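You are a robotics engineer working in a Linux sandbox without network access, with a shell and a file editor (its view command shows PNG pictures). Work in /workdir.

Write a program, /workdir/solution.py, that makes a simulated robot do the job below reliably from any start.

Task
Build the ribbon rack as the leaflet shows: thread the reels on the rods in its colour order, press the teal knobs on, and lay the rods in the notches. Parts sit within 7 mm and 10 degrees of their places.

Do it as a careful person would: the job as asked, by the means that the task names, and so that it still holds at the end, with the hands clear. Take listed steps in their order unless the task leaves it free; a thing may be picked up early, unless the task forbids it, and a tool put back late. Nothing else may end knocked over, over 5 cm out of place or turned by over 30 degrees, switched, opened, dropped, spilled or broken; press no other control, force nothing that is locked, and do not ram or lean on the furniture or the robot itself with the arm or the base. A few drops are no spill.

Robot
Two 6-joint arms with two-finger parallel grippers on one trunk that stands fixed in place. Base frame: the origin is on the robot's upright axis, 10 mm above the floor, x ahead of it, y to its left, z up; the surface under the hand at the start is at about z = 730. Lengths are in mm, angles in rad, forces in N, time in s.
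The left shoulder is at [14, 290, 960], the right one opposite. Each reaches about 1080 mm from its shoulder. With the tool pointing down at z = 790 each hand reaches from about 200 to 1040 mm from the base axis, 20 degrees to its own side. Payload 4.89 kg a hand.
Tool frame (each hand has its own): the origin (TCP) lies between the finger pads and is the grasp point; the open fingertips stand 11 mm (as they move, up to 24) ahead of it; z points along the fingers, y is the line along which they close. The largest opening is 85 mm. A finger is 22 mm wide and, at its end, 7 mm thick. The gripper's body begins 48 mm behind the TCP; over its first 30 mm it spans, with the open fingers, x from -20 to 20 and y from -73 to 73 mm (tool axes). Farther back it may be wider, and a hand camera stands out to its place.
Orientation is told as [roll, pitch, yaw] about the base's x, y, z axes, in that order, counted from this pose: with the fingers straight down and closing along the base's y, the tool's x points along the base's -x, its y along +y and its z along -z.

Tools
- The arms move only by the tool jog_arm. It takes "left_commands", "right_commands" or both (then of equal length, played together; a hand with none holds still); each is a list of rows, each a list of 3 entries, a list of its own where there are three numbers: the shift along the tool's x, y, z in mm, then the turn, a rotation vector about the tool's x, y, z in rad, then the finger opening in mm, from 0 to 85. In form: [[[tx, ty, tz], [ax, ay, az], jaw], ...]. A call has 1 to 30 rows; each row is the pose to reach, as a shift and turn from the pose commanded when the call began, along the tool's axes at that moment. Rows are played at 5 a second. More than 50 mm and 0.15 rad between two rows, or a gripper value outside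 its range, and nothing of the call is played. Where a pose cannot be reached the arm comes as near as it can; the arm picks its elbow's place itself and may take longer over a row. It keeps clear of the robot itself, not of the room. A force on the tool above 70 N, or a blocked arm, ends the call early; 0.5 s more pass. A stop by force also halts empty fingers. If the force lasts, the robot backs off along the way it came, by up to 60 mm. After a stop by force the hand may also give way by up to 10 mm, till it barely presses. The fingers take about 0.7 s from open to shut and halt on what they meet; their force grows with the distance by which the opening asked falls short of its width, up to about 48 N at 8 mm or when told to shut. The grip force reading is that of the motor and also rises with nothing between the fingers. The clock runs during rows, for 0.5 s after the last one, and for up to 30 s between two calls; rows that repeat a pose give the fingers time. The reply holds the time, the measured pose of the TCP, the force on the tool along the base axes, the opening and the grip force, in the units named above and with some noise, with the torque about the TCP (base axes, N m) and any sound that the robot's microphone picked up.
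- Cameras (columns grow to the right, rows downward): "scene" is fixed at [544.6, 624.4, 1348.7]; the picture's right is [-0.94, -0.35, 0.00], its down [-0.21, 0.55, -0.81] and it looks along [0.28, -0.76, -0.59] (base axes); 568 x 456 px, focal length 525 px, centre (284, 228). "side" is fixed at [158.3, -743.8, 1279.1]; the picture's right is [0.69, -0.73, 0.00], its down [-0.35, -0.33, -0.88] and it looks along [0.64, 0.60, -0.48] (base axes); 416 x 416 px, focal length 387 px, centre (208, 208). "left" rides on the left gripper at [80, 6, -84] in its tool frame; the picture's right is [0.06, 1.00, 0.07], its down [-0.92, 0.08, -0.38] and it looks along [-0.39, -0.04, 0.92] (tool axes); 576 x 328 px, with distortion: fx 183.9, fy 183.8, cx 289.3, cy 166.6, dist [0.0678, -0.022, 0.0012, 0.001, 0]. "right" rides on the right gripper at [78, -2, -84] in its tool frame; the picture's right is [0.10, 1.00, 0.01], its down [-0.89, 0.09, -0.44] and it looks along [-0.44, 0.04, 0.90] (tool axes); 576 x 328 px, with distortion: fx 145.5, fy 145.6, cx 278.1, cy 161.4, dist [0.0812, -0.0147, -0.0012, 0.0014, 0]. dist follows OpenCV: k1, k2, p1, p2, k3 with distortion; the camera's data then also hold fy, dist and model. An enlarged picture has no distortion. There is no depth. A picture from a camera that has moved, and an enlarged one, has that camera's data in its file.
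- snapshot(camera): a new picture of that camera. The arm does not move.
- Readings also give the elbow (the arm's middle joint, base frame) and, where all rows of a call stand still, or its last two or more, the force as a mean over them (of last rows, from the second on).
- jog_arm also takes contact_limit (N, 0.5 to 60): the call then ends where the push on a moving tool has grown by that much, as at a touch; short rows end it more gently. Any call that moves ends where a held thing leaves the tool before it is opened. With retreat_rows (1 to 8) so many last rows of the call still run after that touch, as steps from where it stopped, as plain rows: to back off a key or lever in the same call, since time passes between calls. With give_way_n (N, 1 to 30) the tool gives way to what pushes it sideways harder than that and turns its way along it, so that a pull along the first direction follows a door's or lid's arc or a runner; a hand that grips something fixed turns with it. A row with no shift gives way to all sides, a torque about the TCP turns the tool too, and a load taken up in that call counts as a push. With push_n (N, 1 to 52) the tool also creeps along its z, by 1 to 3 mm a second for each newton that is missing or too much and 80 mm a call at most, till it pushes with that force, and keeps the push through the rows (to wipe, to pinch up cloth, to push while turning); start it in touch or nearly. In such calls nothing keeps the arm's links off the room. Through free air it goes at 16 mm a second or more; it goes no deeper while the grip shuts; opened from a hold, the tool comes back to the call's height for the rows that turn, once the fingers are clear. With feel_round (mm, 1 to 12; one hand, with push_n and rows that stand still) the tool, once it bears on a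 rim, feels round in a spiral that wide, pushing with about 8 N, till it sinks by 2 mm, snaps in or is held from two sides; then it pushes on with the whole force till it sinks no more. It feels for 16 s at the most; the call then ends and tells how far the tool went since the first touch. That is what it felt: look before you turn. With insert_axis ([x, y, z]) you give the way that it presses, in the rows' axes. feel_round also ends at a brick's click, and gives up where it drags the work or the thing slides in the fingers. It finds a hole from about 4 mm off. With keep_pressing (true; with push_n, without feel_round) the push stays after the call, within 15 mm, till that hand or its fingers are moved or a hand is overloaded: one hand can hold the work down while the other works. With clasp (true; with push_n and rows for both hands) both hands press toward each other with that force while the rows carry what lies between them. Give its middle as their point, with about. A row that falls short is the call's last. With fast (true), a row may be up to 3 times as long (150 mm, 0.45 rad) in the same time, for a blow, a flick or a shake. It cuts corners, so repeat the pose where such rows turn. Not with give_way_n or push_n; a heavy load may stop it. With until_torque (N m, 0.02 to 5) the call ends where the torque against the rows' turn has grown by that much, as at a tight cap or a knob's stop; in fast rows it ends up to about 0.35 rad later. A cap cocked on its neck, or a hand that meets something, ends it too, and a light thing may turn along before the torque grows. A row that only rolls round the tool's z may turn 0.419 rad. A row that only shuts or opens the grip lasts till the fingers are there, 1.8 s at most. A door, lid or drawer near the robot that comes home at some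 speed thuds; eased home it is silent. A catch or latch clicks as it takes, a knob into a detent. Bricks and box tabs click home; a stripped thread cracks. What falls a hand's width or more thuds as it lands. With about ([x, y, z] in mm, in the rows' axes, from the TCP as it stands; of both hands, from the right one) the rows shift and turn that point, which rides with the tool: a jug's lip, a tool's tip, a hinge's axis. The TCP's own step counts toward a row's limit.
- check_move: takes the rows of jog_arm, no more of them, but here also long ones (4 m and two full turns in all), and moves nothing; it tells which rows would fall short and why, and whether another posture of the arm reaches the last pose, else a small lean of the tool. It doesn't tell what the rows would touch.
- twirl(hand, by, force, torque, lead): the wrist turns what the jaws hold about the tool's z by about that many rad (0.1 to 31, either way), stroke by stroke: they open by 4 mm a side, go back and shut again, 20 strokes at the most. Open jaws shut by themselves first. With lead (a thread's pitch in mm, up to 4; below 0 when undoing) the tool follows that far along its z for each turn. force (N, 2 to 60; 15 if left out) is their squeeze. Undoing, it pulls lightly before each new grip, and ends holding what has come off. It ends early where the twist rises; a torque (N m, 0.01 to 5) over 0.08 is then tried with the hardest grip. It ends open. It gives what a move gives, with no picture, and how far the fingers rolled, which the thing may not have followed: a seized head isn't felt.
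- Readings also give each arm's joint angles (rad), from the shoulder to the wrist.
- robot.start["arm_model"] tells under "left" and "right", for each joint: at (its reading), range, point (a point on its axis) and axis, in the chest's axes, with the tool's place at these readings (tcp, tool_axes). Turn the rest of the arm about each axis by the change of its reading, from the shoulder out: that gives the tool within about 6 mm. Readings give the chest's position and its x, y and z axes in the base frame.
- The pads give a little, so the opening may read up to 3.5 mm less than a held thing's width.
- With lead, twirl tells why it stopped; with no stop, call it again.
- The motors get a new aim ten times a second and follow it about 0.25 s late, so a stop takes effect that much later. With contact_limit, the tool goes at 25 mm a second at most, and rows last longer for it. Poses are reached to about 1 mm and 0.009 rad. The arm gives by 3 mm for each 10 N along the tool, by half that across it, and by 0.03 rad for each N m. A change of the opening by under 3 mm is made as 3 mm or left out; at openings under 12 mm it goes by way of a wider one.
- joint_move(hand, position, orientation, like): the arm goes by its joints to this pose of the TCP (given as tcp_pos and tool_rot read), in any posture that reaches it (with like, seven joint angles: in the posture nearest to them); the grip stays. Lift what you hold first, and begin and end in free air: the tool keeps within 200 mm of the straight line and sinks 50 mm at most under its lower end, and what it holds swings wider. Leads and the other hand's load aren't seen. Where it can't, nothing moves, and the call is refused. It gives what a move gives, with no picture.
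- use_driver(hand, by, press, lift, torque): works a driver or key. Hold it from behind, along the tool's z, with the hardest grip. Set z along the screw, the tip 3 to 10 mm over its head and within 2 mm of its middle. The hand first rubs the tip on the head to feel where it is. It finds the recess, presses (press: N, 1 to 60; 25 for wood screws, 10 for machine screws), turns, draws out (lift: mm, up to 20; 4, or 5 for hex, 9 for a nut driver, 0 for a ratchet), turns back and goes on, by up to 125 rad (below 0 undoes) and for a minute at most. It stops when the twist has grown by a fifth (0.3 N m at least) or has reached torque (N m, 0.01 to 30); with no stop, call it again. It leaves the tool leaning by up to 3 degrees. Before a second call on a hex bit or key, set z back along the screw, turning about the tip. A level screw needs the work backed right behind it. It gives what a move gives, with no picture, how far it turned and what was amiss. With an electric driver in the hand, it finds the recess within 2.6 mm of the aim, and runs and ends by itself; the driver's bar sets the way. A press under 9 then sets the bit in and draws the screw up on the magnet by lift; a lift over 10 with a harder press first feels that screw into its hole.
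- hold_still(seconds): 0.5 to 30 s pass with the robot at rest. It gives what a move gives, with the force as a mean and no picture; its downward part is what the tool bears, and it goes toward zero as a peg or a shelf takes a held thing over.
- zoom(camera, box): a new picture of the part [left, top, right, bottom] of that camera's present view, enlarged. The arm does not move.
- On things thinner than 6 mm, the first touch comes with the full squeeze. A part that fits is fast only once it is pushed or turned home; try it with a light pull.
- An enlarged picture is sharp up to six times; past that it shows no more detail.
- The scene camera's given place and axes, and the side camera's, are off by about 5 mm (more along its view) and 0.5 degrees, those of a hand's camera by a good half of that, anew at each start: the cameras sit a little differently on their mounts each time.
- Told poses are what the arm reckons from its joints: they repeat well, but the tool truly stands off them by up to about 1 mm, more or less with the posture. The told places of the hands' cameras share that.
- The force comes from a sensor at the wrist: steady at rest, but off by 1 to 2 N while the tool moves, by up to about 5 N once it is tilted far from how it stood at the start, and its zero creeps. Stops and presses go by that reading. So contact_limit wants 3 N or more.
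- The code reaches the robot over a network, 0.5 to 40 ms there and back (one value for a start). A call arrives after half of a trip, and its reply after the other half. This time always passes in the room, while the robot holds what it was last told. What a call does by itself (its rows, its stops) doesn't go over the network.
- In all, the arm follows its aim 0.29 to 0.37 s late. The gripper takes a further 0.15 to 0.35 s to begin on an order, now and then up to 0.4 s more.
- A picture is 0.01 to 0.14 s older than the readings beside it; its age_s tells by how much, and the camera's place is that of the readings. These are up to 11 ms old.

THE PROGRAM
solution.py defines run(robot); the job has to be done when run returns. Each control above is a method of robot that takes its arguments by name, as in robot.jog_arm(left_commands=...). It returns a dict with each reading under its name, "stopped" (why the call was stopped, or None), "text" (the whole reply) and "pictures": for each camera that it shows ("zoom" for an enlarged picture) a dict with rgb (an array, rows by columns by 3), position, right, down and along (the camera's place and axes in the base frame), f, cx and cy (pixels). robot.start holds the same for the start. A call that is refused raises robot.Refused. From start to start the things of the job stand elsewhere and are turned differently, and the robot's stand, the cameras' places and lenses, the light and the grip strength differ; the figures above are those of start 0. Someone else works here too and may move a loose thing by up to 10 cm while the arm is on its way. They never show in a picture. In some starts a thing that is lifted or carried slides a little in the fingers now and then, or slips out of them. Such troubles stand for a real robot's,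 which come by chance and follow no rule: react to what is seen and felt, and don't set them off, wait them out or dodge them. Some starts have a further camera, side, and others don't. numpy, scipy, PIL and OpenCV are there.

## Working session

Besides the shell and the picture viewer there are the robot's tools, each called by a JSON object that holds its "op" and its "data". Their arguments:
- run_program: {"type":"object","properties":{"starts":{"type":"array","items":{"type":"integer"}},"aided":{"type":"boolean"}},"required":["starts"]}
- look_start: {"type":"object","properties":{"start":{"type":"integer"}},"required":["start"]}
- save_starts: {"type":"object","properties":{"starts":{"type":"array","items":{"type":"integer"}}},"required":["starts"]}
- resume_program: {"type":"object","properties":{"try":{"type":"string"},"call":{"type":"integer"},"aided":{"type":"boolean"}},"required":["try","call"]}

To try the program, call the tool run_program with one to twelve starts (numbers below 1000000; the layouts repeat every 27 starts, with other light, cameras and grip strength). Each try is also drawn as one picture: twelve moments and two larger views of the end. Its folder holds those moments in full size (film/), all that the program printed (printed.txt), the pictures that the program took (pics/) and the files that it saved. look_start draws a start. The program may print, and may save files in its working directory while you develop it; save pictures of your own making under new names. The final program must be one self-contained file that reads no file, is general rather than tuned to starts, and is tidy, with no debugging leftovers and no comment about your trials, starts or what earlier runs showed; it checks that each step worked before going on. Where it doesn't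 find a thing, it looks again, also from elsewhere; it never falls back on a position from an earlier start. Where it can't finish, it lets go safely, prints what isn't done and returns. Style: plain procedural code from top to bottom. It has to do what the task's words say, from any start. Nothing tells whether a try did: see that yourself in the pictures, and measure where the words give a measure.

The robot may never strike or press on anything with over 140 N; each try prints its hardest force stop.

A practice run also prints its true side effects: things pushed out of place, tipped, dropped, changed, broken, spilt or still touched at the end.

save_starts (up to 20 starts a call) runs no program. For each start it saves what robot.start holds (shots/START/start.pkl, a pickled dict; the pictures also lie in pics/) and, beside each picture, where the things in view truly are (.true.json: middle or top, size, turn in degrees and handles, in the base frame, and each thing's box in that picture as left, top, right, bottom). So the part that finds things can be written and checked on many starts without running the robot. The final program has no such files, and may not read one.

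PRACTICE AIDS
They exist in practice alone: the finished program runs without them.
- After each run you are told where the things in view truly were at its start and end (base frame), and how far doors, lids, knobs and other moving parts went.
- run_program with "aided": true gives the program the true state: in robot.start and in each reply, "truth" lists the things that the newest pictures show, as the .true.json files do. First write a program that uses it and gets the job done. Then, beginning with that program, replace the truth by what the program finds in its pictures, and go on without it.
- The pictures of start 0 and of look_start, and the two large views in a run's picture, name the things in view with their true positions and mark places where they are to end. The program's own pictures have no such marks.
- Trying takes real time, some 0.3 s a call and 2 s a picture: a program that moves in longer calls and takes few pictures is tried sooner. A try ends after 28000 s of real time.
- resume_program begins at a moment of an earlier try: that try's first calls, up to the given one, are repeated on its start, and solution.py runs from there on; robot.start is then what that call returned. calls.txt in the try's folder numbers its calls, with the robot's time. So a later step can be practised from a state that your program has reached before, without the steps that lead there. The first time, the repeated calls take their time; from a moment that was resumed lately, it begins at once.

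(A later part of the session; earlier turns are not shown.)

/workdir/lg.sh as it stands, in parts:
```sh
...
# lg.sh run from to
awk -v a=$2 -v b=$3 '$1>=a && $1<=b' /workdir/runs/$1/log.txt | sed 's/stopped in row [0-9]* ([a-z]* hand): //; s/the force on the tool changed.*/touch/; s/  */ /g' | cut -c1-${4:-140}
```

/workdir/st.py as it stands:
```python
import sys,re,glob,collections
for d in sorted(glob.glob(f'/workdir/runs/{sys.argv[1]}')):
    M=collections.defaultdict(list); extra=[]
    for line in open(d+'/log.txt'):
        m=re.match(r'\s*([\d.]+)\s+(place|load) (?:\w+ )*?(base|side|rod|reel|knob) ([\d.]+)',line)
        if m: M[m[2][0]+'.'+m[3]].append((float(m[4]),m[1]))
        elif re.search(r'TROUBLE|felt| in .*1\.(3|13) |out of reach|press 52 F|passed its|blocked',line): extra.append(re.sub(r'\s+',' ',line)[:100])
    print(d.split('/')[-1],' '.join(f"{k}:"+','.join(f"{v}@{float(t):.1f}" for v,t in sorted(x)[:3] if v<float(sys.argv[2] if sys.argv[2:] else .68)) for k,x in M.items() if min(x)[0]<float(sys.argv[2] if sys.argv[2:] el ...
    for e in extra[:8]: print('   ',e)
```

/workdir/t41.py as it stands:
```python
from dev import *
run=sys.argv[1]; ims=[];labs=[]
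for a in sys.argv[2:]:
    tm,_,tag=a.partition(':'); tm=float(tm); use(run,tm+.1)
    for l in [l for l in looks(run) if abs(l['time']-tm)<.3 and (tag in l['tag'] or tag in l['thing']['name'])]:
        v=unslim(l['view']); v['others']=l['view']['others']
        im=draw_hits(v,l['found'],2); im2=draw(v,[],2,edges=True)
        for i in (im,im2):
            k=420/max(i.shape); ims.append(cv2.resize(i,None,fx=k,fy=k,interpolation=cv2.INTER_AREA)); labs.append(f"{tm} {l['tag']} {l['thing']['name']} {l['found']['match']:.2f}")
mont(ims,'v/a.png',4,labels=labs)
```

{"op": "run_program", "data": {"starts": [51,52,53,54,55,56,57,58,59,60,61,62], "aided": true}}

```text
start 51: the program ran to its end; ended at 1310 s after 1061 calls; force stops 0; side effects: none; picture: runs/030_start51/film.png
truly, at the start (base frame, mm): ribbon rack base middle [653.0, -89.0, 757.0], turned -81.0 degrees; rack side middle [747.0, 181.0, 806.0], turned 85.0 degrees; reel rod middle [775.0, 132.0, 827.0], turned 142.0 degrees; pink twine reel middle [678.0, 129.0, 764.0], turned 42.0 degrees; yellow twine reel middle [483.0, -490.0, 760.0], turned 76.0 degrees; green twine reel middle [684.0, 245.0, 764.0], turned 98.0 degrees; blue twine reel middle [485.0, -251.0, 764.0], turned 42.0 degrees; purple twine reel middle [589.0, 45.0, 757.0], turned -58.0 degrees; red twine reel middle [628.0, -272.0, 764.0], turned -94.0 degrees; rack side middle [724.0, -407.0, 806.0], turned 77.0 degrees; reel rod middle [580.0, -354.0, 827.0], turned -162.0 degrees; blue ribbon reel middle [749.0, -218.0, 757.0], turned -142.0 degrees; red ribbon reel middle [683.0, 317.0, 762.0], turned 126.0 degrees; yellow ribbon reel middle [776.0, -391.0, 763.0], turned 87.0 degrees; purple ribbon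 reel middle [457.0, 187.0, 761.0], turned 151.0 degrees; pink ribbon reel middle [596.0, 185.0, 764.0], turned 90.0 degrees
truly, at the end (base frame, mm): ribbon rack base middle [654.0, -90.0, 757.0], turned -81.0 degrees; rack side middle [643.0, -29.0, 801.0], turned 10.0 degrees; reel rod middle [530.0, 112.0, 827.0], turned 146.0 degrees; pink twine reel middle [488.0, -85.0, 783.0], turned -54.0 degrees; yellow twine reel middle [488.0, -87.0, 800.0], turned -165.0 degrees; green twine reel middle [487.0, -87.0, 817.0], turned 34.0 degrees; blue twine reel middle [488.0, -86.0, 834.0], turned 76.0 degrees; purple twine reel middle [487.0, -86.0, 851.0], turned -43.0 degrees; red twine reel middle [488.0, -86.0, 868.0], turned -64.0 degrees; rack side middle [663.0, -152.0, 801.0], turned 9.0 degrees; reel rod middle [488.0, -86.0, 819.0], turned -121.0 degrees; blue ribbon reel middle [529.0, 112.0, 791.0], turned -95.0 degrees; red ribbon reel middle [529.0, 112.0, 808.0], turned -142.0 degrees; yellow ribbon reel middle [530.0, 113.0, 825.0], turned 137.0 degrees; purple ribbon reel middle [531.0, 112.0, 842.0], turned 136.0 degrees; pink ribbon reel middle [531.0, 112.0, 859.0], turned -19.0 degrees
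Trouble: the blue ribbon reel is not where it was expected
Trouble: the ribbon rod did not go into its notches
Trouble: the ribbon rod did not go into its notches
Trouble: the ribbon rod did not go into its notches
Trouble: the ribbon rod did not go into its notches
Trouble: the ribbon rod did not go into its notches
Trouble: the ribbon rod did not go into its notches
Not done: lay the ribbon rod into its notches; lay the twine rod into its notches

start 52: the program ran to its end; ended at 812 s after 492 calls; force stops 0; side effects: none; picture: runs/030_start52/film.png
truly, at the start (base frame, mm): ribbon rack base middle [775.0, -66.0, 741.0], turned 173.0 degrees; rack side middle [894.0, 246.0, 793.0], turned 92.0 degrees; reel rod middle [922.0, 140.0, 815.0], turned -22.0 degrees; pink twine reel middle [752.0, 161.0, 749.0], turned -156.0 degrees; yellow twine reel middle [593.0, -362.0, 749.0], turned -127.0 degrees; green twine reel middle [674.0, -372.0, 749.0], turned -129.0 degrees; blue twine reel middle [799.0, 283.0, 749.0], turned -134.0 degrees; purple twine reel middle [655.0, 326.0, 749.0], turned 92.0 degrees; red twine reel middle [745.0, -421.0, 749.0], turned -171.0 degrees; rack side middle [877.0, -341.0, 793.0], turned 78.0 degrees; reel rod middle [826.0, -396.0, 815.0], turned -86.0 degrees; blue ribbon reel middle [927.0, -275.0, 749.0], turned -167.0 degrees; red ribbon reel middle [720.0, 348.0, 749.0], turned 30.0 degrees; yellow ribbon reel middle [840.0, 333.0, 749.0], turned -113.0 degrees; purple ribbon reel middle [745.0, -304.0, 749.0], turned -142.0 degrees; pink ribbon reel middle [622.0, -221.0, 749.0], turned -100.0 degrees
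truly, at the end (base frame, mm): ribbon rack base middle [776.0, -66.0, 741.0], turned 173.0 degrees; rack side middle [711.0, -57.0, 788.0], turned -97.0 degrees; reel rod middle [781.0, -102.0, 825.0], turned 83.0 degrees; pink twine reel middle [827.0, -36.0, 789.0], turned 83.0 degrees; yellow twine reel middle [809.0, -33.0, 789.0], turned -97.0 degrees; green twine reel middle [788.0, -31.0, 789.0], turned -97.0 degrees; blue twine reel middle [770.0, -28.0, 789.0], turned 83.0 degrees; purple twine reel middle [752.0, -26.0, 789.0], turned -97.0 degrees; red twine reel middle [734.0, -24.0, 789.0], turned 83.0 degrees; rack side middle [840.0, -74.0, 788.0], turned -97.0 degrees; reel rod middle [790.0, -31.0, 790.0], turned -97.0 degrees; blue ribbon reel middle [819.0, -106.0, 824.0], turned -97.0 degrees; red ribbon reel middle [801.0, -104.0, 824.0], turned -97.0 degrees; yellow ribbon reel middle [780.0, -101.0, 824.0], turned -97.0 degrees; purple ribbon reel middle [762.0, -99.0, 824.0], turned -97.0 degrees; pink ribbon reel middle [744.0, -97.0, 824.0], turned -97.0 degrees
Trouble: the twine rod slipped out of the fingers
The ribbon rack is built.

start 53: the program ran to its end; ended at 768 s after 468 calls; force stops 0; side effects: none; picture: runs/030_start53/film.png
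truly, at the start (base frame, mm): ribbon rack base middle [670.0, -143.0, 741.0], turned -5.0 degrees; rack side middle [757.0, 124.0, 792.0], turned 85.0 degrees; reel rod middle [790.0, 213.0, 813.0], turned 134.0 degrees; pink twine reel middle [758.0, -18.0, 741.0], turned -35.0 degrees; yellow twine reel middle [606.0, -330.0, 749.0], turned -50.0 degrees; green twine reel middle [531.0, 258.0, 749.0], turned -170.0 degrees; blue twine reel middle [551.0, -306.0, 749.0], turned -83.0 degrees; purple twine reel middle [497.0, 34.0, 749.0], turned -151.0 degrees; red twine reel middle [558.0, -499.0, 749.0], turned 145.0 degrees; rack side middle [714.0, -441.0, 792.0], turned 75.0 degrees; reel rod middle [673.0, -446.0, 813.0], turned 85.0 degrees; blue ribbon reel middle [673.0, 215.0, 749.0], turned -107.0 degrees; red ribbon reel middle [636.0, 97.0, 749.0], turned -9.0 degrees; yellow ribbon reel middle [571.0, -381.0, 749.0], turned 154.0 degrees; purple ribbon reel middle [491.0, 180.0, 749.0], turned -2.0 degrees; pink ribbon reel middle [425.0, -333.0, 741.0], turned -2.0 degrees
truly, at the end (base frame, mm): ribbon rack base middle [670.0, -143.0, 741.0], turned -5.0 degrees; rack side middle [607.0, -138.0, 787.0], turned 85.0 degrees; reel rod middle [659.0, -178.0, 789.0], turned -95.0 degrees; pink twine reel middle [622.0, -175.0, 788.0], turned -95.0 degrees; yellow twine reel middle [639.0, -176.0, 788.0], turned 85.0 degrees; green twine reel middle [660.0, -178.0, 788.0], turned -95.0 degrees; blue twine reel middle [678.0, -179.0, 788.0], turned 85.0 degrees; purple twine reel middle [696.0, -181.0, 788.0], turned -95.0 degrees; red twine reel middle [713.0, -183.0, 788.0], turned 85.0 degrees; rack side middle [734.0, -149.0, 787.0], turned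 85.0 degrees; reel rod middle [666.0, -109.0, 823.0], turned 85.0 degrees; blue ribbon reel middle [629.0, -105.0, 822.0], turned 85.0 degrees; red ribbon reel middle [646.0, -107.0, 822.0], turned -95.0 degrees; yellow ribbon reel middle [666.0, -109.0, 822.0], turned 85.0 degrees; purple ribbon reel middle [685.0, -111.0, 822.0], turned -95.0 degrees; pink ribbon reel middle [703.0, -112.0, 822.0], turned -95.0 degrees
The ribbon rack is built.

start 54: the program ran to its end; ended at 790 s after 502 calls; force stops 0; side effects: none; picture: runs/030_start54/film.png
truly, at the start (base frame, mm): ribbon rack base middle [790.0, -140.0, 739.0], turned 172.0 degrees; rack side middle [948.0, 135.0, 789.0], turned 91.0 degrees; reel rod middle [832.0, 160.0, 810.0], turned -26.0 degrees; pink twine reel middle [938.0, 228.0, 747.0], turned 130.0 degrees; yellow twine reel middle [784.0, 114.0, 747.0], turned 99.0 degrees; green twine reel middle [648.0, -452.0, 747.0], turned -145.0 degrees; blue twine reel middle [700.0, 208.0, 747.0], turned 101.0 degrees; purple twine reel middle [632.0, -397.0, 747.0], turned 147.0 degrees; red twine reel middle [920.0, -365.0, 747.0], turned 54.0 degrees; rack side middle [873.0, -442.0, 789.0], turned 75.0 degrees; reel rod middle [743.0, -554.0, 802.0], turned -53.0 degrees; blue ribbon reel middle [831.0, -332.0, 747.0], turned 95.0 degrees; red ribbon reel middle [825.0, 224.0, 747.0], turned -143.0 degrees; yellow ribbon reel middle [798.0, 44.0, 747.0], turned -44.0 degrees; purple ribbon reel middle [692.0, 111.0, 747.0], turned -115.0 degrees; pink ribbon reel middle [663.0, -297.0, 747.0], turned 108.0 degrees
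truly, at the end (base frame, mm): ribbon rack base middle [790.0, -140.0, 739.0], turned 172.0 degrees; rack side middle [728.0, -131.0, 784.0], turned -98.0 degrees; reel rod middle [803.0, -107.0, 786.0], turned -98.0 degrees; pink twine reel middle [839.0, -112.0, 785.0], turned 82.0 degrees; yellow twine reel middle [822.0, -110.0, 785.0], turned 82.0 degrees; green twine reel middle [802.0, -107.0, 785.0], turned -98.0 degrees; blue twine reel middle [784.0, -104.0, 785.0], turned 82.0 degrees; purple twine reel middle [767.0, -102.0, 785.0], turned 82.0 degrees; red twine reel middle [750.0, -100.0, 785.0], turned 82.0 degrees; rack side middle [853.0, -149.0, 784.0], turned -98.0 degrees; reel rod middle [794.0, -176.0, 819.0], turned 82.0 degrees; blue ribbon reel middle [830.0, -181.0, 818.0], turned -98.0 degrees; red ribbon reel middle [813.0, -178.0, 818.0], turned 82.0 degrees; yellow ribbon reel middle [793.0, -175.0, 818.0], turned -98.0 degrees; purple ribbon reel middle [775.0, -173.0, 818.0], turned -98.0 degrees; pink ribbon reel middle [758.0, -170.0, 818.0], turned -98.0 degrees
Trouble: the yellow twine reel is not where it was expected
The ribbon rack is built.

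start 55: the program ran to its end; ended at 789 s after 502 calls; force stops 0; side effects: none; picture: runs/030_start55/film.png
truly, at the start (base frame, mm): ribbon rack base middle [807.0, -3.0, 747.0], turned 177.0 degrees; rack side middle [813.0, 262.0, 796.0], turned 97.0 degrees; reel rod middle [820.0, 117.0, 809.0], turned 38.0 degrees; pink twine reel middle [871.0, 305.0, 747.0], turned -28.0 degrees; yellow twine reel middle [670.0, 296.0, 755.0], turned 135.0 degrees; green twine reel middle [881.0, -367.0, 755.0], turned 14.0 degrees; blue twine reel middle [707.0, -437.0, 752.0], turned 111.0 degrees; purple twine reel middle [538.0, 115.0, 747.0], turned -52.0 degrees; red twine reel middle [759.0, -155.0, 747.0], turned 78.0 degrees; rack side middle [848.0, -272.0, 796.0], turned 103.0 degrees; reel rod middle [734.0, -233.0, 816.0], turned 76.0 degrees; blue ribbon reel middle [669.0, 154.0, 755.0], turned 83.0 degrees; red ribbon reel middle [780.0, -369.0, 755.0], turned 135.0 degrees; yellow ribbon reel middle [597.0, 244.0, 755.0], turned 30.0 degrees; purple ribbon reel middle [638.0, -343.0, 755.0], turned 148.0 degrees; pink ribbon reel middle [629.0, -237.0, 755.0], turned 87.0 degrees
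truly, at the end (base frame, mm): ribbon rack base middle [808.0, -3.0, 747.0], turned 177.0 degrees; rack side middle [747.0, 1.0, 791.0], turned -93.0 degrees; reel rod middle [818.0, 31.0, 793.0], turned 87.0 degrees; pink twine reel middle [854.0, 29.0, 792.0], turned -93.0 degrees; yellow twine reel middle [837.0, 30.0, 792.0], turned 87.0 degrees; green twine reel middle [817.0, 31.0, 792.0], turned 87.0 degrees; blue twine reel middle [800.0, 32.0, 792.0], turned 87.0 degrees; purple twine reel middle [783.0, 33.0, 792.0], turned -93.0 degrees; red twine reel middle [766.0, 34.0, 792.0], turned -93.0 degrees; rack side middle [868.0, -6.0, 791.0], turned -93.0 degrees; reel rod middle [816.0, -37.0, 826.0], turned 87.0 degrees; blue ribbon reel middle [851.0, -39.0, 825.0], turned 87.0 degrees; red ribbon reel middle [834.0, -38.0, 825.0], turned -93.0 degrees; yellow ribbon reel middle [816.0, -38.0, 825.0], turned 87.0 degrees; purple ribbon reel middle [798.0, -36.0, 825.0], turned 87.0 degrees; pink ribbon reel middle [781.0, -35.0, 825.0], turned 87.0 degrees
Trouble: the ribbon rod did not go into its notches
The ribbon rack is built.

start 56: the program ran to its end; ended at 820 s after 516 calls; force stops 0; side effects: none; picture: runs/030_start56/film.png
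truly, at the start (base frame, mm): ribbon rack base middle [839.0, -127.0, 754.0], turned -180.0 degrees; rack side middle [938.0, 106.0, 806.0], turned 87.0 degrees; reel rod middle [879.0, 264.0, 820.0], turned -101.0 degrees; pink twine reel middle [752.0, 96.0, 762.0], turned -5.0 degrees; yellow twine reel middle [866.0, -504.0, 762.0], turned 148.0 degrees; green twine reel middle [712.0, 27.0, 762.0], turned 76.0 degrees; blue twine reel middle [929.0, -14.0, 762.0], turned 67.0 degrees; purple twine reel middle [736.0, -394.0, 762.0], turned 86.0 degrees; red twine reel middle [642.0, -526.0, 762.0], turned 83.0 degrees; rack side middle [901.0, -399.0, 806.0], turned 93.0 degrees; reel rod middle [726.0, -524.0, 828.0], turned 90.0 degrees; blue ribbon reel middle [620.0, -412.0, 762.0], turned -95.0 degrees; red ribbon reel middle [774.0, 258.0, 758.0], turned 57.0 degrees; yellow ribbon reel middle [938.0, -492.0, 762.0], turned 36.0 degrees; purple ribbon reel middle [686.0, 122.0, 762.0], turned -167.0 degrees; pink ribbon reel middle [732.0, -301.0, 762.0], turned -33.0 degrees
truly, at the end (base frame, mm): ribbon rack base middle [840.0, -127.0, 754.0], turned -180.0 degrees; rack side middle [905.0, -127.0, 801.0], turned -90.0 degrees; reel rod middle [849.0, -162.0, 838.0], turned 90.0 degrees; pink twine reel middle [887.0, -91.0, 802.0], turned 90.0 degrees; yellow twine reel middle [869.0, -90.0, 802.0], turned -90.0 degrees; green twine reel middle [847.0, -90.0, 802.0], turned 90.0 degrees; blue twine reel middle [829.0, -90.0, 802.0], turned 90.0 degrees; purple twine reel middle [811.0, -90.0, 802.0], turned -90.0 degrees; red twine reel middle [793.0, -90.0, 802.0], turned 93.0 degrees; rack side middle [774.0, -126.0, 801.0], turned -90.0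 degrees; reel rod middle [849.0, -90.0, 803.0], turned -90.0 degrees; blue ribbon reel middle [887.0, -162.0, 837.0], turned -90.0 degrees; red ribbon reel middle [869.0, -162.0, 837.0], turned -90.0 degrees; yellow ribbon reel middle [847.0, -162.0, 837.0], turned -90.0 degrees; purple ribbon reel middle [829.0, -162.0, 837.0], turned 90.0 degrees; pink ribbon reel middle [811.0, -162.0, 837.0], turned -90.0 degrees
Trouble: the red twine reel slipped out of the fingers
The ribbon rack is built.

start 57: the program ran to its end; ended at 763 s after 498 calls; force stops 0; side effects: none; picture: runs/030_start57/film.png
truly, at the start (base frame, mm): ribbon rack base middle [720.0, 6.0, 747.0], turned 55.0 degrees; rack side middle [742.0, 310.0, 795.0], turned 106.0 degrees; reel rod middle [862.0, 392.0, 749.0], turned -81.0 degrees; pink twine reel middle [619.0, -195.0, 755.0], turned 151.0 degrees; yellow twine reel middle [586.0, 275.0, 755.0], turned 103.0 degrees; green twine reel middle [542.0, 159.0, 755.0], turned 97.0 degrees; blue twine reel middle [839.0, -318.0, 755.0], turned -35.0 degrees; purple twine reel middle [754.0, -341.0, 755.0], turned 112.0 degrees; red twine reel middle [651.0, 328.0, 755.0], turned -157.0 degrees; rack side middle [790.0, -224.0, 795.0], turned 113.0 degrees; reel rod middle [766.0, -279.0, 816.0], turned -79.0 degrees; blue ribbon reel middle [591.0, -290.0, 755.0], turned 33.0 degrees; red ribbon reel middle [620.0, 410.0, 752.0], turned -70.0 degrees; yellow ribbon reel middle [621.0, -393.0, 755.0], turned 162.0 degrees; purple ribbon reel middle [755.0, 158.0, 747.0], turned 21.0 degrees; pink ribbon reel middle [562.0, -156.0, 747.0], turned -90.0 degrees
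truly, at the end (base frame, mm): ribbon rack base middle [720.0, 5.0, 747.0], turned 55.0 degrees; rack side middle [754.0, 55.0, 791.0], turned 145.0 degrees; reel rod middle [689.0, 17.0, 825.0], turned 145.0 degrees; pink twine reel middle [722.0, -49.0, 792.0], turned 146.0 degrees; yellow twine reel middle [732.0, -35.0, 792.0], turned -35.0 degrees; green twine reel middle [743.0, -19.0, 792.0], turned -34.0 degrees; blue twine reel middle [753.0, -5.0, 792.0], turned -34.0 degrees; purple twine reel middle [762.0, 9.0, 792.0], turned 146.0 degrees; red twine reel middle [772.0, 22.0, 792.0], turned 146.0 degrees; rack side middle [686.0, -45.0, 791.0], turned 145.0 degrees; reel rod middle [742.0, -20.0, 793.0], turned 145.0 degrees; blue ribbon reel middle [669.0, -12.0, 824.0], turned -34.0 degrees; red ribbon reel middle [678.0, 2.0, 824.0], turned -35.0 degrees; yellow ribbon reel middle [690.0, 18.0, 824.0], turned -35.0 degrees; purple ribbon reel middle [699.0, 32.0, 824.0], turned -35.0 degrees; pink ribbon reel middle [708.0, 46.0, 824.0], turned 145.0 degrees
Trouble: the first knob is not where it was expected
The ribbon rack is built.

start 58: the program ran to its end; ended at 826 s after 494 calls; force stops 0; side effects: none; picture: runs/030_start58/film.png
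truly, at the start (base frame, mm): ribbon rack base middle [780.0, -92.0, 742.0], turned 133.0 degrees; rack side middle [940.0, 169.0, 792.0], turned 81.0 degrees; reel rod middle [823.0, 192.0, 814.0], turned 138.0 degrees; pink twine reel middle [694.0, 324.0, 749.0], turned 108.0 degrees; yellow twine reel middle [731.0, 124.0, 749.0], turned -125.0 degrees; green twine reel middle [831.0, -437.0, 749.0], turned 57.0 degrees; blue twine reel middle [687.0, -312.0, 749.0], turned -78.0 degrees; purple twine reel middle [893.0, 296.0, 749.0], turned -40.0 degrees; red twine reel middle [657.0, -485.0, 749.0], turned 25.0 degrees; rack side middle [883.0, -339.0, 792.0], turned 102.0 degrees; reel rod middle [742.0, -252.0, 814.0], turned 42.0 degrees; blue ribbon reel middle [714.0, -473.0, 749.0], turned -150.0 degrees; red ribbon reel middle [676.0, 192.0, 749.0], turned 20.0 degrees; yellow ribbon reel middle [691.0, -378.0, 749.0], turned -118.0 degrees; purple ribbon reel middle [790.0, 301.0, 749.0], turned 153.0 degrees; pink ribbon reel middle [608.0, -288.0, 749.0], turned 78.0 degrees
truly, at the end (base frame, mm): ribbon rack base middle [780.0, -93.0, 742.0], turned 133.0 degrees; rack side middle [737.0, -46.0, 788.0], turned -137.0 degrees; reel rod middle [812.0, -76.0, 789.0], turned 42.0 degrees; pink twine reel middle [836.0, -103.0, 788.0], turned 42.0 degrees; yellow twine reel middle [825.0, -90.0, 788.0], turned -138.0 degrees; green twine reel middle [810.0, -75.0, 788.0], turned -137.0 degrees; blue twine reel middle [799.0, -62.0, 788.0], turned 42.0 degrees; purple twine reel middle [787.0, -49.0, 788.0], turned 43.0 degrees; red twine reel middle [775.0, -36.0, 788.0], turned 42.0 degrees; rack side middle [822.0, -140.0, 788.0], turned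 -137.0 degrees; reel rod middle [760.0, -124.0, 823.0], turned 43.0 degrees; blue ribbon reel middle [785.0, -151.0, 822.0], turned -137.0 degrees; red ribbon reel middle [773.0, -138.0, 822.0], turned -137.0 degrees; yellow ribbon reel middle [761.0, -125.0, 822.0], turned -137.0 degrees; purple ribbon reel middle [747.0, -109.0, 822.0], turned 43.0 degrees; pink ribbon reel middle [735.0, -96.0, 822.0], turned 43.0 degrees
The ribbon rack is built.

start 59: the program ran to its end; ended at 762 s after 478 calls; force stops 0; side effects: none; picture: runs/030_start59/film.png
truly, at the start (base frame, mm): ribbon rack base middle [708.0, -68.0, 755.0], turned -70.0 degrees; rack side middle [834.0, 176.0, 804.0], turned 90.0 degrees; reel rod middle [838.0, 66.0, 826.0], turned -111.0 degrees; pink twine reel middle [706.0, 322.0, 755.0], turned -1.0 degrees; yellow twine reel middle [799.0, -492.0, 763.0], turned -76.0 degrees; green twine reel middle [691.0, -474.0, 763.0], turned -167.0 degrees; blue twine reel middle [583.0, -413.0, 763.0], turned 1.0 degrees; purple twine reel middle [548.0, 199.0, 759.0], turned -95.0 degrees; red twine reel middle [693.0, 271.0, 763.0], turned -21.0 degrees; rack side middle [815.0, -394.0, 804.0], turned 76.0 degrees; reel rod middle [725.0, -220.0, 818.0], turned -113.0 degrees; blue ribbon reel middle [636.0, 168.0, 763.0], turned 96.0 degrees; red ribbon reel middle [762.0, -441.0, 763.0], turned -78.0 degrees; yellow ribbon reel middle [539.0, -266.0, 755.0], turned 71.0 degrees; purple ribbon reel middle [581.0, 128.0, 763.0], turned 76.0 degrees; pink ribbon reel middle [794.0, 259.0, 763.0], turned 154.0 degrees
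truly, at the end (base frame, mm): ribbon rack base middle [708.0, -67.0, 755.0], turned -70.0 degrees; rack side middle [686.0, -8.0, 800.0], turned 20.0 degrees; reel rod middle [672.0, -70.0, 802.0], turned 20.0 degrees; pink twine reel middle [660.0, -37.0, 801.0], turned 20.0 degrees; yellow twine reel middle [666.0, -53.0, 801.0], turned 20.0 degrees; green twine reel middle [672.0, -71.0, 801.0], turned 20.0 degrees; blue twine reel middle [678.0, -87.0, 801.0], turned -160.0 degrees; purple twine reel middle [684.0, -104.0, 801.0], turned 20.0 degrees; red twine reel middle [690.0, -120.0, 801.0], turned -160.0 degrees; rack side middle [729.0, -126.0, 800.0], turned 20.0 degrees; reel rod middle [737.0, -47.0, 835.0], turned -160.0 degrees; blue ribbon reel middle [725.0, -13.0, 834.0], turned 20.0 degrees; red ribbon reel middle [730.0, -29.0, 834.0], turned 21.0 degrees; yellow ribbon reel middle [738.0, -49.0, 834.0], turned 20.0 degrees; purple ribbon reel middle [744.0, -65.0, 834.0], turned 20.0 degrees; pink ribbon reel middle [749.0, -81.0, 834.0], turned 20.0 degrees
The ribbon rack is built.

start 60: the program ran to its end; ended at 865 s after 517 calls; force stops 0; side effects: none; picture: runs/030_start60/film.png
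truly, at the start (base frame, mm): ribbon rack base middle [768.0, -36.0, 753.0], turned -85.0 degrees; rack side middle [902.0, 188.0, 803.0], turned 75.0 degrees; reel rod middle [665.0, 74.0, 817.0], turned -96.0 degrees; pink twine reel middle [747.0, 327.0, 761.0], turned -27.0 degrees; yellow twine reel middle [871.0, -435.0, 761.0], turned -6.0 degrees; green twine reel middle [887.0, 79.0, 761.0], turned -66.0 degrees; blue twine reel middle [745.0, -336.0, 761.0], turned -3.0 degrees; purple twine reel middle [638.0, 206.0, 761.0], turned 143.0 degrees; red twine reel middle [949.0, -352.0, 758.0], turned 59.0 degrees; rack side middle [893.0, -327.0, 803.0], turned 94.0 degrees; reel rod middle [846.0, -506.0, 817.0], turned 2.0 degrees; blue ribbon reel middle [607.0, -323.0, 759.0], turned 101.0 degrees; red ribbon reel middle [832.0, -269.0, 761.0], turned -68.0 degrees; yellow ribbon reel middle [843.0, 259.0, 761.0], turned 44.0 degrees; purple ribbon reel middle [736.0, 238.0, 761.0], turned -13.0 degrees; pink ribbon reel middle [758.0, 142.0, 761.0], turned -173.0 degrees
truly, at the end (base frame, mm): ribbon rack base middle [768.0, -36.0, 753.0], turned -85.0 degrees; rack side middle [763.0, 27.0, 799.0], turned 5.0 degrees; reel rod middle [732.0, -31.0, 800.0], turned 5.0 degrees; pink twine reel middle [729.0, 6.0, 799.0], turned 5.0 degrees; yellow twine reel middle [731.0, -11.0, 799.0], turned -175.0 degrees; green twine reel middle [732.0, -32.0, 799.0], turned 5.0 degrees; blue twine reel middle [734.0, -50.0, 799.0], turned -176.0 degrees; purple twine reel middle [736.0, -67.0, 799.0], turned -175.0 degrees; red twine reel middle [737.0, -85.0, 799.0], turned -175.0 degrees; rack side middle [774.0, -99.0, 799.0], turned 5.0 degrees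; reel rod middle [802.0, -23.0, 834.0], turned -175.0 degrees; blue ribbon reel middle [799.0, 13.0, 833.0], turned -175.0 degrees; red ribbon reel middle [801.0, -4.0, 833.0], turned 5.0 degrees; yellow ribbon reel middle [802.0, -25.0, 833.0], turned -175.0 degrees; purple ribbon reel middle [804.0, -43.0, 833.0], turned 9.0 degrees; pink ribbon reel middle [806.0, -60.0, 833.0], turned 5.0 degrees
Trouble: the first knob slipped out of the fingers
The ribbon rack is built.

start 61: the program ran to its end; ended at 736 s after 472 calls; force stops 0; side effects: none; picture: runs/030_start61/film.png
truly, at the start (base frame, mm): ribbon rack base middle [648.0, 71.0, 752.0], turned 120.0 degrees; rack side middle [736.0, 325.0, 803.0], turned 98.0 degrees; reel rod middle [675.0, 359.0, 824.0], turned -95.0 degrees; pink twine reel middle [520.0, 65.0, 752.0], turned 11.0 degrees; yellow twine reel middle [559.0, 290.0, 760.0], turned -141.0 degrees; green twine reel middle [476.0, 392.0, 760.0], turned -63.0 degrees; blue twine reel middle [500.0, -376.0, 756.0], turned 80.0 degrees; purple twine reel middle [614.0, -333.0, 760.0], turned -72.0 degrees; red twine reel middle [737.0, -368.0, 752.0], turned -174.0 degrees; rack side middle [781.0, -219.0, 803.0], turned 95.0 degrees; reel rod middle [695.0, -23.0, 764.0], turned -11.0 degrees; blue ribbon reel middle [603.0, -117.0, 760.0], turned -54.0 degrees; red ribbon reel middle [491.0, 257.0, 760.0], turned -125.0 degrees; yellow ribbon reel middle [675.0, 414.0, 760.0], turned 142.0 degrees; purple ribbon reel middle [706.0, -316.0, 760.0], turned 108.0 degrees; pink ribbon reel middle [644.0, -203.0, 760.0], turned 15.0 degrees
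truly, at the end (base frame, mm): ribbon rack base middle [649.0, 71.0, 752.0], turned 119.0 degrees; rack side middle [617.0, 127.0, 798.0], turned -150.0 degrees; reel rod middle [622.0, 46.0, 834.0], turned -151.0 degrees; pink twine reel middle [703.0, 49.0, 799.0], turned 30.0 degrees; yellow twine reel middle [694.0, 64.0, 799.0], turned 30.0 degrees; green twine reel middle [684.0, 82.0, 799.0], turned 30.0 degrees; blue twine reel middle [675.0, 98.0, 799.0], turned -150.0 degrees; purple twine reel middle [666.0, 113.0, 799.0], turned 30.0 degrees; red twine reel middle [657.0, 129.0, 799.0], turned 30.0 degrees; rack side middle [680.0, 16.0, 798.0], turned -151.0 degrees; reel rod middle [684.0, 81.0, 800.0], turned 30.0 degrees; blue ribbon reel middle [640.0, 14.0, 833.0], turned 29.0 degrees; red ribbon reel middle [632.0, 29.0, 833.0], turned -151.0 degrees; yellow ribbon reel middle [621.0, 48.0, 833.0], turned 29.0 degrees; purple ribbon reel middle [612.0, 63.0, 833.0], turned -151.0 degrees; pink ribbon reel middle [604.0, 78.0, 833.0], turned 29.0 degrees
The ribbon rack is built.

start 62: the program ran to its end; ended at 775 s after 476 calls; force stops 0; side effects: none; picture: runs/030_start62/film.png
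truly, at the start (base frame, mm): ribbon rack base middle [712.0, 107.0, 739.0], turned -91.0 degrees; rack side middle [795.0, 394.0, 790.0], turned 88.0 degrees; reel rod middle [658.0, 392.0, 811.0], turned -22.0 degrees; pink twine reel middle [770.0, -65.0, 747.0], turned -35.0 degrees; yellow twine reel middle [615.0, -16.0, 739.0], turned -2.0 degrees; green twine reel middle [756.0, 332.0, 747.0], turned 43.0 degrees; blue twine reel middle [530.0, 481.0, 747.0], turned 4.0 degrees; purple twine reel middle [541.0, 263.0, 739.0], turned -27.0 degrees; red twine reel middle [700.0, -13.0, 743.0], turned -67.0 degrees; rack side middle [832.0, -113.0, 790.0], turned 108.0 degrees; reel rod middle [875.0, -188.0, 811.0], turned 34.0 degrees; blue ribbon reel middle [700.0, -150.0, 747.0], turned 159.0 degrees; red ribbon reel middle [637.0, 320.0, 747.0], turned -125.0 degrees; yellow ribbon reel middle [761.0, -252.0, 747.0], turned 50.0 degrees; purple ribbon reel middle [524.0, 334.0, 747.0], turned 48.0 degrees; pink ribbon reel middle [674.0, 469.0, 747.0], turned -178.0 degrees
truly, at the end (base frame, mm): ribbon rack base middle [712.0, 107.0, 739.0], turned -91.0 degrees; rack side middle [713.0, 170.0, 785.0], turned -1.0 degrees; reel rod middle [747.0, 115.0, 821.0], turned -1.0 degrees; pink twine reel middle [679.0, 153.0, 786.0], turned -1.0 degrees; yellow twine reel middle [678.0, 135.0, 786.0], turned -1.0 degrees; green twine reel middle [677.0, 115.0, 786.0], turned 179.0 degrees; blue twine reel middle [677.0, 97.0, 786.0], turned -1.0 degrees; purple twine reel middle [677.0, 79.0, 786.0], turned 179.0 degrees; red twine reel middle [676.0, 62.0, 786.0], turned 179.0 degrees; rack side middle [710.0, 43.0, 785.0], turned -1.0 degrees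; reel rod middle [678.0, 116.0, 787.0], turned 179.0 degrees; blue ribbon reel middle [748.0, 152.0, 820.0], turned -1.0 degrees; red ribbon reel middle [748.0, 135.0, 820.0], turned -1.0 degrees; yellow ribbon reel middle [747.0, 116.0, 820.0], turned 178.0 degrees; purple ribbon reel middle [747.0, 97.0, 820.0], turned 179.0 degrees; pink ribbon reel middle [746.0, 79.0, 820.0], turned 179.0 degrees
The ribbon rack is built.
```

```bash
cd /workdir; cp -r src src_030; python st.py '030*' 0.55; awk '/STEP press_knob/{f=1} f' runs/030_start51/log.txt | sed 's/stopped in row [0-9]* ([a-z]* hand): //; s/the force on the tool changed.*/touch/; s/  */ /g' | cut -c1-130 | head -75
```

```text
030_start51 p.reel:0.09@205.8
     158.5 in [ 1.41 -0.16 17.13] [1.3 0. 0. ] [1.0, 0.0, 0.4] 
     166.0 in [0.33 0.43 2.9 ] [0.65 1.13 0. ] [-0.1, 0.1, 0.7] 
     205.8 TROUBLE the blue ribbon reel is not where it was expected 
     756.0 TROUBLE the ribbon rod did not go into its notches 
     859.4 TROUBLE the ribbon rod did not go into its notches 
     965.5 TROUBLE the ribbon rod did not go into its notches 
    1070.9 TROUBLE the ribbon rod did not go into its notches 
    1179.6 TROUBLE the ribbon rod did not go into its notches 
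030_start52 
     125.1 TROUBLE the twine rod slipped out of the fingers 
030_start53 p.rod:0.53@728.3
030_start54 p.reel:0.17@441.5
     441.5 TROUBLE the yellow twine reel is not where it was expected 
030_start55 
     713.1 TROUBLE the ribbon rod did not go into its notches 
030_start56 
     617.2 TROUBLE the red twine reel slipped out of the fingers 
030_start57 p.side:0.53@132.2 p.knob:0.08@588.4
     588.4 TROUBLE the first knob is not where it was expected 
030_start58 
030_start59 
     625.2 in [1.64 0.03 0.21] [1.3 0. 0. ] [0.4, -0.1, 0.1] 
030_start60 l.rod:0.52@120.4
     663.2 TROUBLE the first knob slipped out of the fingers 
030_start61 
030_start62 
 650.6 STEP press_knob ('ribbon',) 0 call 419
 650.6 take first knob left 0.16 [499.28 46. 744.35] 1.33 0.0
 656.8 place first knob 0.82 [0.67 0.64 0.03]
 660.8 place first knob 0.68 [ 0.53 -0.21 0.03]
 664.6 width 30.1 30.57 18.1 [-0.77 0.11 -0.11]
 668.7 load first knob 0.83 [-0.27 -0.54 -1.54] [0.71 0.23 0.01]
 668.7 place ribbon rod 0.93 [-1.26 -0.43 -0.02]
 668.7 core 0.68 [0.33 0.34 0.01]
 674.3 in [ 0.31 -0.76 0.1 ] [0. 0. 0.] [0.7, 0.2, 0.1]
 677.4 place first knob 0.87 [ 0.34 -0.23 0.02]
 680.1 place first knob 0.83 [ 0.13 -0.05 0.05]
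 684.3 stop touch
 685.8 press 15 False [ 1.34 -0.06 2.64] [0.4, 0.3, 14.8]
 687.2 ! heard: snap
 687.2 press 25 True [ 1.54 -0.06 1.44] [0.1, 0.6, 22.6]
 688.5 STEP press_knob ('twine',) 0 call 442
 688.5 take second knob right 0.15 [ 636.17 -475.24 753.15] 0.58 0.0
 694.6 aside? 0.38 0.85
 694.6 place second knob 0.85 [ 1.06 1.45 -0.02]
 698.6 place second knob 0.89 [0.83 0.21 0.01]
 702.4 width 30.1 30.57 18.3 [ 0.05 -0.31 -0.04]
 707.9 load second knob 0.83 [ 0.08 -0.1 -0.58] [ 0.01 -0.62 0. ]
 707.9 place twine rod 0.93 [-0.4 -0.09 -0.01]
 707.9 core 0.58 [0.22 0.21 0.01]
 713.5 in [0.19 0.2 0.31] [0. 0. 0.] [-0.1, 0.5, 0.9]
 716.5 place second knob 0.86 [ 0.52 -0.29 0. ]
 718.9 place second knob 0.87 [-0. 0.6 0.01]
 722.9 stop touch
 724.4 press 15 False [0.42 0.67 3.31] [0.1, 0.1, 13.6]
 725.8 ! heard: snap
 725.8 press 25 True [1.22 0.67 1.91] [-1.1, 0.1, 23.4]
 727.1 STEP lay_rod ('ribbon',) 0 call 465
 727.1 take ribbon rod right 1.72 [607.43 111.59 753.6 ] 0.0 -65.0
 731.8 place ribbon rod 0.94 [-1.91 -0.66 -0. ]
 731.8 core 0.38 [-0.35 0.27 -0. ]
 735.8 place ribbon rod 0.88 [-0.07 0.02 0.03]
 735.8 core 0.66 [-0.3 0.12 -0.01]
 739.0 width 46.8 47.77 18.3 [ 0.1 -0.74 0.58]
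 749.3 load ribbon rod 0.74 [-0.65 0.11 0.53] [-0. -0.23 -0. ]
 749.3 core 0.62 [-0.4 3.09 0.5 ]
 749.3 place base 0.71 [-1.14 -0.54 0.02]
 751.9 load ribbon rod 0.78 [ 0.25 -0. 0.54] [-0.03 0.09 -0.05]
 751.9 core 0.7 [-0.02 0.07 -0.08]
 756.0 stop touch
 756.0 laid [ 0.53 0.58 21.36] [0.6, 0.5, 0.6]
 756.0 TROUBLE the ribbon rod did not go into its notches
 756.0 STEP lay_rod ('ribbon',) 1 call 479
 774.3 stock [('base', None)]
 783.3 load ribbon rod 0.77 [ 0.07 -0.2 0.01] [-0.07 0.18 -0.17]
 783.3 core 0.72 [ 0.01 0.02 -0.05]
 789.0 stop touch
 789.0 down [-0.27 0.43 -3.67] [0.9, -0.2, 1.5]
 792.1 place ribbon rod 0.94 [ 0.3 -1.26 -0.02]
 792.1 core 0.41 [ 0.27 0.32 -0.02]
 827.0 stock [('base', (0.79, [655.0, -91.0, 762.0], 0))]
 827.0 take ribbon rod right 1.51 [531.52 111.41 752.24] 0.25 -65.0
 835.9 place ribbon rod 0.87 [-2.68 0.2 0. ]
 835.9 core 0.41 [-0.31 0.53 0. ]
 839.6 place ribbon rod 0.92 [-0.02 -0.42 0.03]
 839.6 core 0.42 [0.05 0.46 0.03]
 842.6 width 46.4 47.77 18.0 [0.23 0.9 0.7 ]
 852.9 load ribbon rod 0.76 [-0.39 0.14 0.64] [-0.03 -0.18 -0.05]
 852.9 core 0.65 [-0.36 2.42 0.72]
 852.9 place base 0.72 [-2.37 -0.61 0.01]
 855.4 load ribbon rod 0.78 [ 0.1 -0.04 0.36] [-0.02 0.08 -0.03]
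 855.4 core 0.65 [-0.01 -0.01 0.29]
 859.4 stop touch
 859.4 laid [ 0.71 -0.23 22.1 ] [1.0, 1.7, 1.6]
 859.4 TROUBLE the ribbon rod did not go into its notches
 859.4 STEP lay_rod ('ribbon',) 2 call 592
 877.7 stock [('base', None)]
 887.2 load ribbon rod 0.79 [ 0.15 -0.18 0.23] [-0.09 0.25 -0.17]
 887.2 core 0.75 [-0.02 0.06 -0.07]
 893.2 stop touch
 893.2 down [-0.04 0.37 -3.93] [1.2, 0.1, 1.2]
```

```bash
cd /workdir && head -4 runs/030_start51/log.txt | cut -c1-1100; grep -E " in |press|laid|down" runs/030_start51/log.txt | sed 's/  */ /g' | cut -c1-80 | head -12; grep -E "laid" runs/030_start5[15]/log.txt | sed 's/  */ /g'; python t41.py 030_start51 749.3:base 751.9:load
```

```text
   0.0 STEP survey () 0 call None
  43.0 calibrated 12 45 0.16 [-0.65 -1.29  3.83  0.49  0.8   4.43 -1.47 -2.54  1.34  3.44  6.47  4.23]
  43.0 kit 955.35 745.78 0.85
  43.0 stock [('base', (0.81, [655.0, -91.0, 762.0], 0)), ('first board', (0.68, [673.0, 188.0, 754.0], 0)), ('second board', (0.56, [652.0, -393.0, 754.0], 0)), ('leaflet', (0.52, [848.0, -83.0, 757.0], 60)), ('first side', (0.85, [749.0, 182.0, 768.0], 0)), ('second side', (0.73, [726.0, -410.0, 767.0], 0)), ('ribbon rod', (0.82, [776.0, 132.0, 754.0], 0)), ('twine rod', (0.72, [581.0, -356.0, 754.0], 1)), ('red ribbon reel', (0.88, [684.0, 318.0, 759.0], 11)), ('pink ribbon reel', (0.91, [597.0, 185.0, 762.0], 0)), ('yellow ribbon reel', (0.9, [778.0, -394.0, 761.0], 17)), ('green ribbon reel', (0.9, [547.0, -279.0, 762.0], 1)), ('blue ribbon reel', (0.96, [751.0, -220.0, 755.0], 0)), ('purple ribbon reel', (0.92, [458.0, 187.0, 758.0], 10)), ('red twine reel', (0.88, [629.0, -274.0, 762.0], 2)), ('pink twine reel', (0.83, [679.0, 128.0, 762.0], 0)), ('yellow twine reel', (0.69, [484.0, -494.0, 759.0], 9)), ('green twine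 reel', (0.87, [685.0, 245.0, 762.0], 0)), ('blue twine reel', (0.91, [486.0, -253.0, 762.0], 1)), ('purple twine reel', (0.8, [591.0, 44.0, 754.0], 1)), ('first k
 95.2 stop stopped in row 10 (left hand): the force on the tool changed by as mu
 95.2 down [-0.44 -0.54 -0.2 ] [0.6, -0.3, 0.5]
 122.9 stop stopped in row 5 (right hand): the force on the tool changed by as m
 122.9 down [0.57 0.02 4.35] [-1.0, 0.1, 1.4]
 152.3 stop stopped in row 6 (left hand): the force on the tool changed by as mu
 152.3 in [ 0.45 -0.3 16.88] [0. 0. 0.] [0.8, -0.4, 0.5]
 158.5 stop stopped in row 7 (left hand): the force on the tool changed by as mu
 158.5 in [ 1.41 -0.16 17.13] [1.3 0. 0. ] [1.0, 0.0, 0.4]
 166.0 stop stopped in row 12 (left hand): the force on the tool changed by as m
 166.0 in [0.33 0.43 2.9 ] [0.65 1.13 0. ] [-0.1, 0.1, 0.7]
 195.9 stop stopped in row 12 (right hand): the force on the tool changed by as 
 195.9 in [-0.14 -0.41 1.58] [0. 0. 0.] [-0.4, -0.1, 1.6]
runs/030_start51/log.txt: 756.0 laid [ 0.53 0.58 21.36] [0.6, 0.5, 0.6]
runs/030_start51/log.txt: 859.4 laid [ 0.71 -0.23 22.1 ] [1.0, 1.7, 1.6]
runs/030_start51/log.txt: 965.5 laid [-0.2 0.07 20.9 ] [1.1, 1.3, 1.3]
runs/030_start51/log.txt:1070.9 laid [ 0.06 -0.05 22.81] [1.3, 1.3, 0.7]
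runs/030_start51/log.txt:1179.6 laid [ 0.35 0.75 22.63] [0.1, 1.0, 1.2]
runs/030_start51/log.txt:1289.7 laid [-0.76 0.23 20.55] [0.3, 1.3, 0.6]
runs/030_start55/log.txt: 713.1 laid [ 0.16 -0.37 15.02] [1.4, -1.0, -0.4]
runs/030_start55/log.txt: 743.9 laid [ 0.82 0.28 -0.45] [1.6, -0.1, -1.0]
runs/030_start55/log.txt: 781.5 laid [ 0.37 0.69 -0.57] [-0.6, -2.1, -0.2]
```

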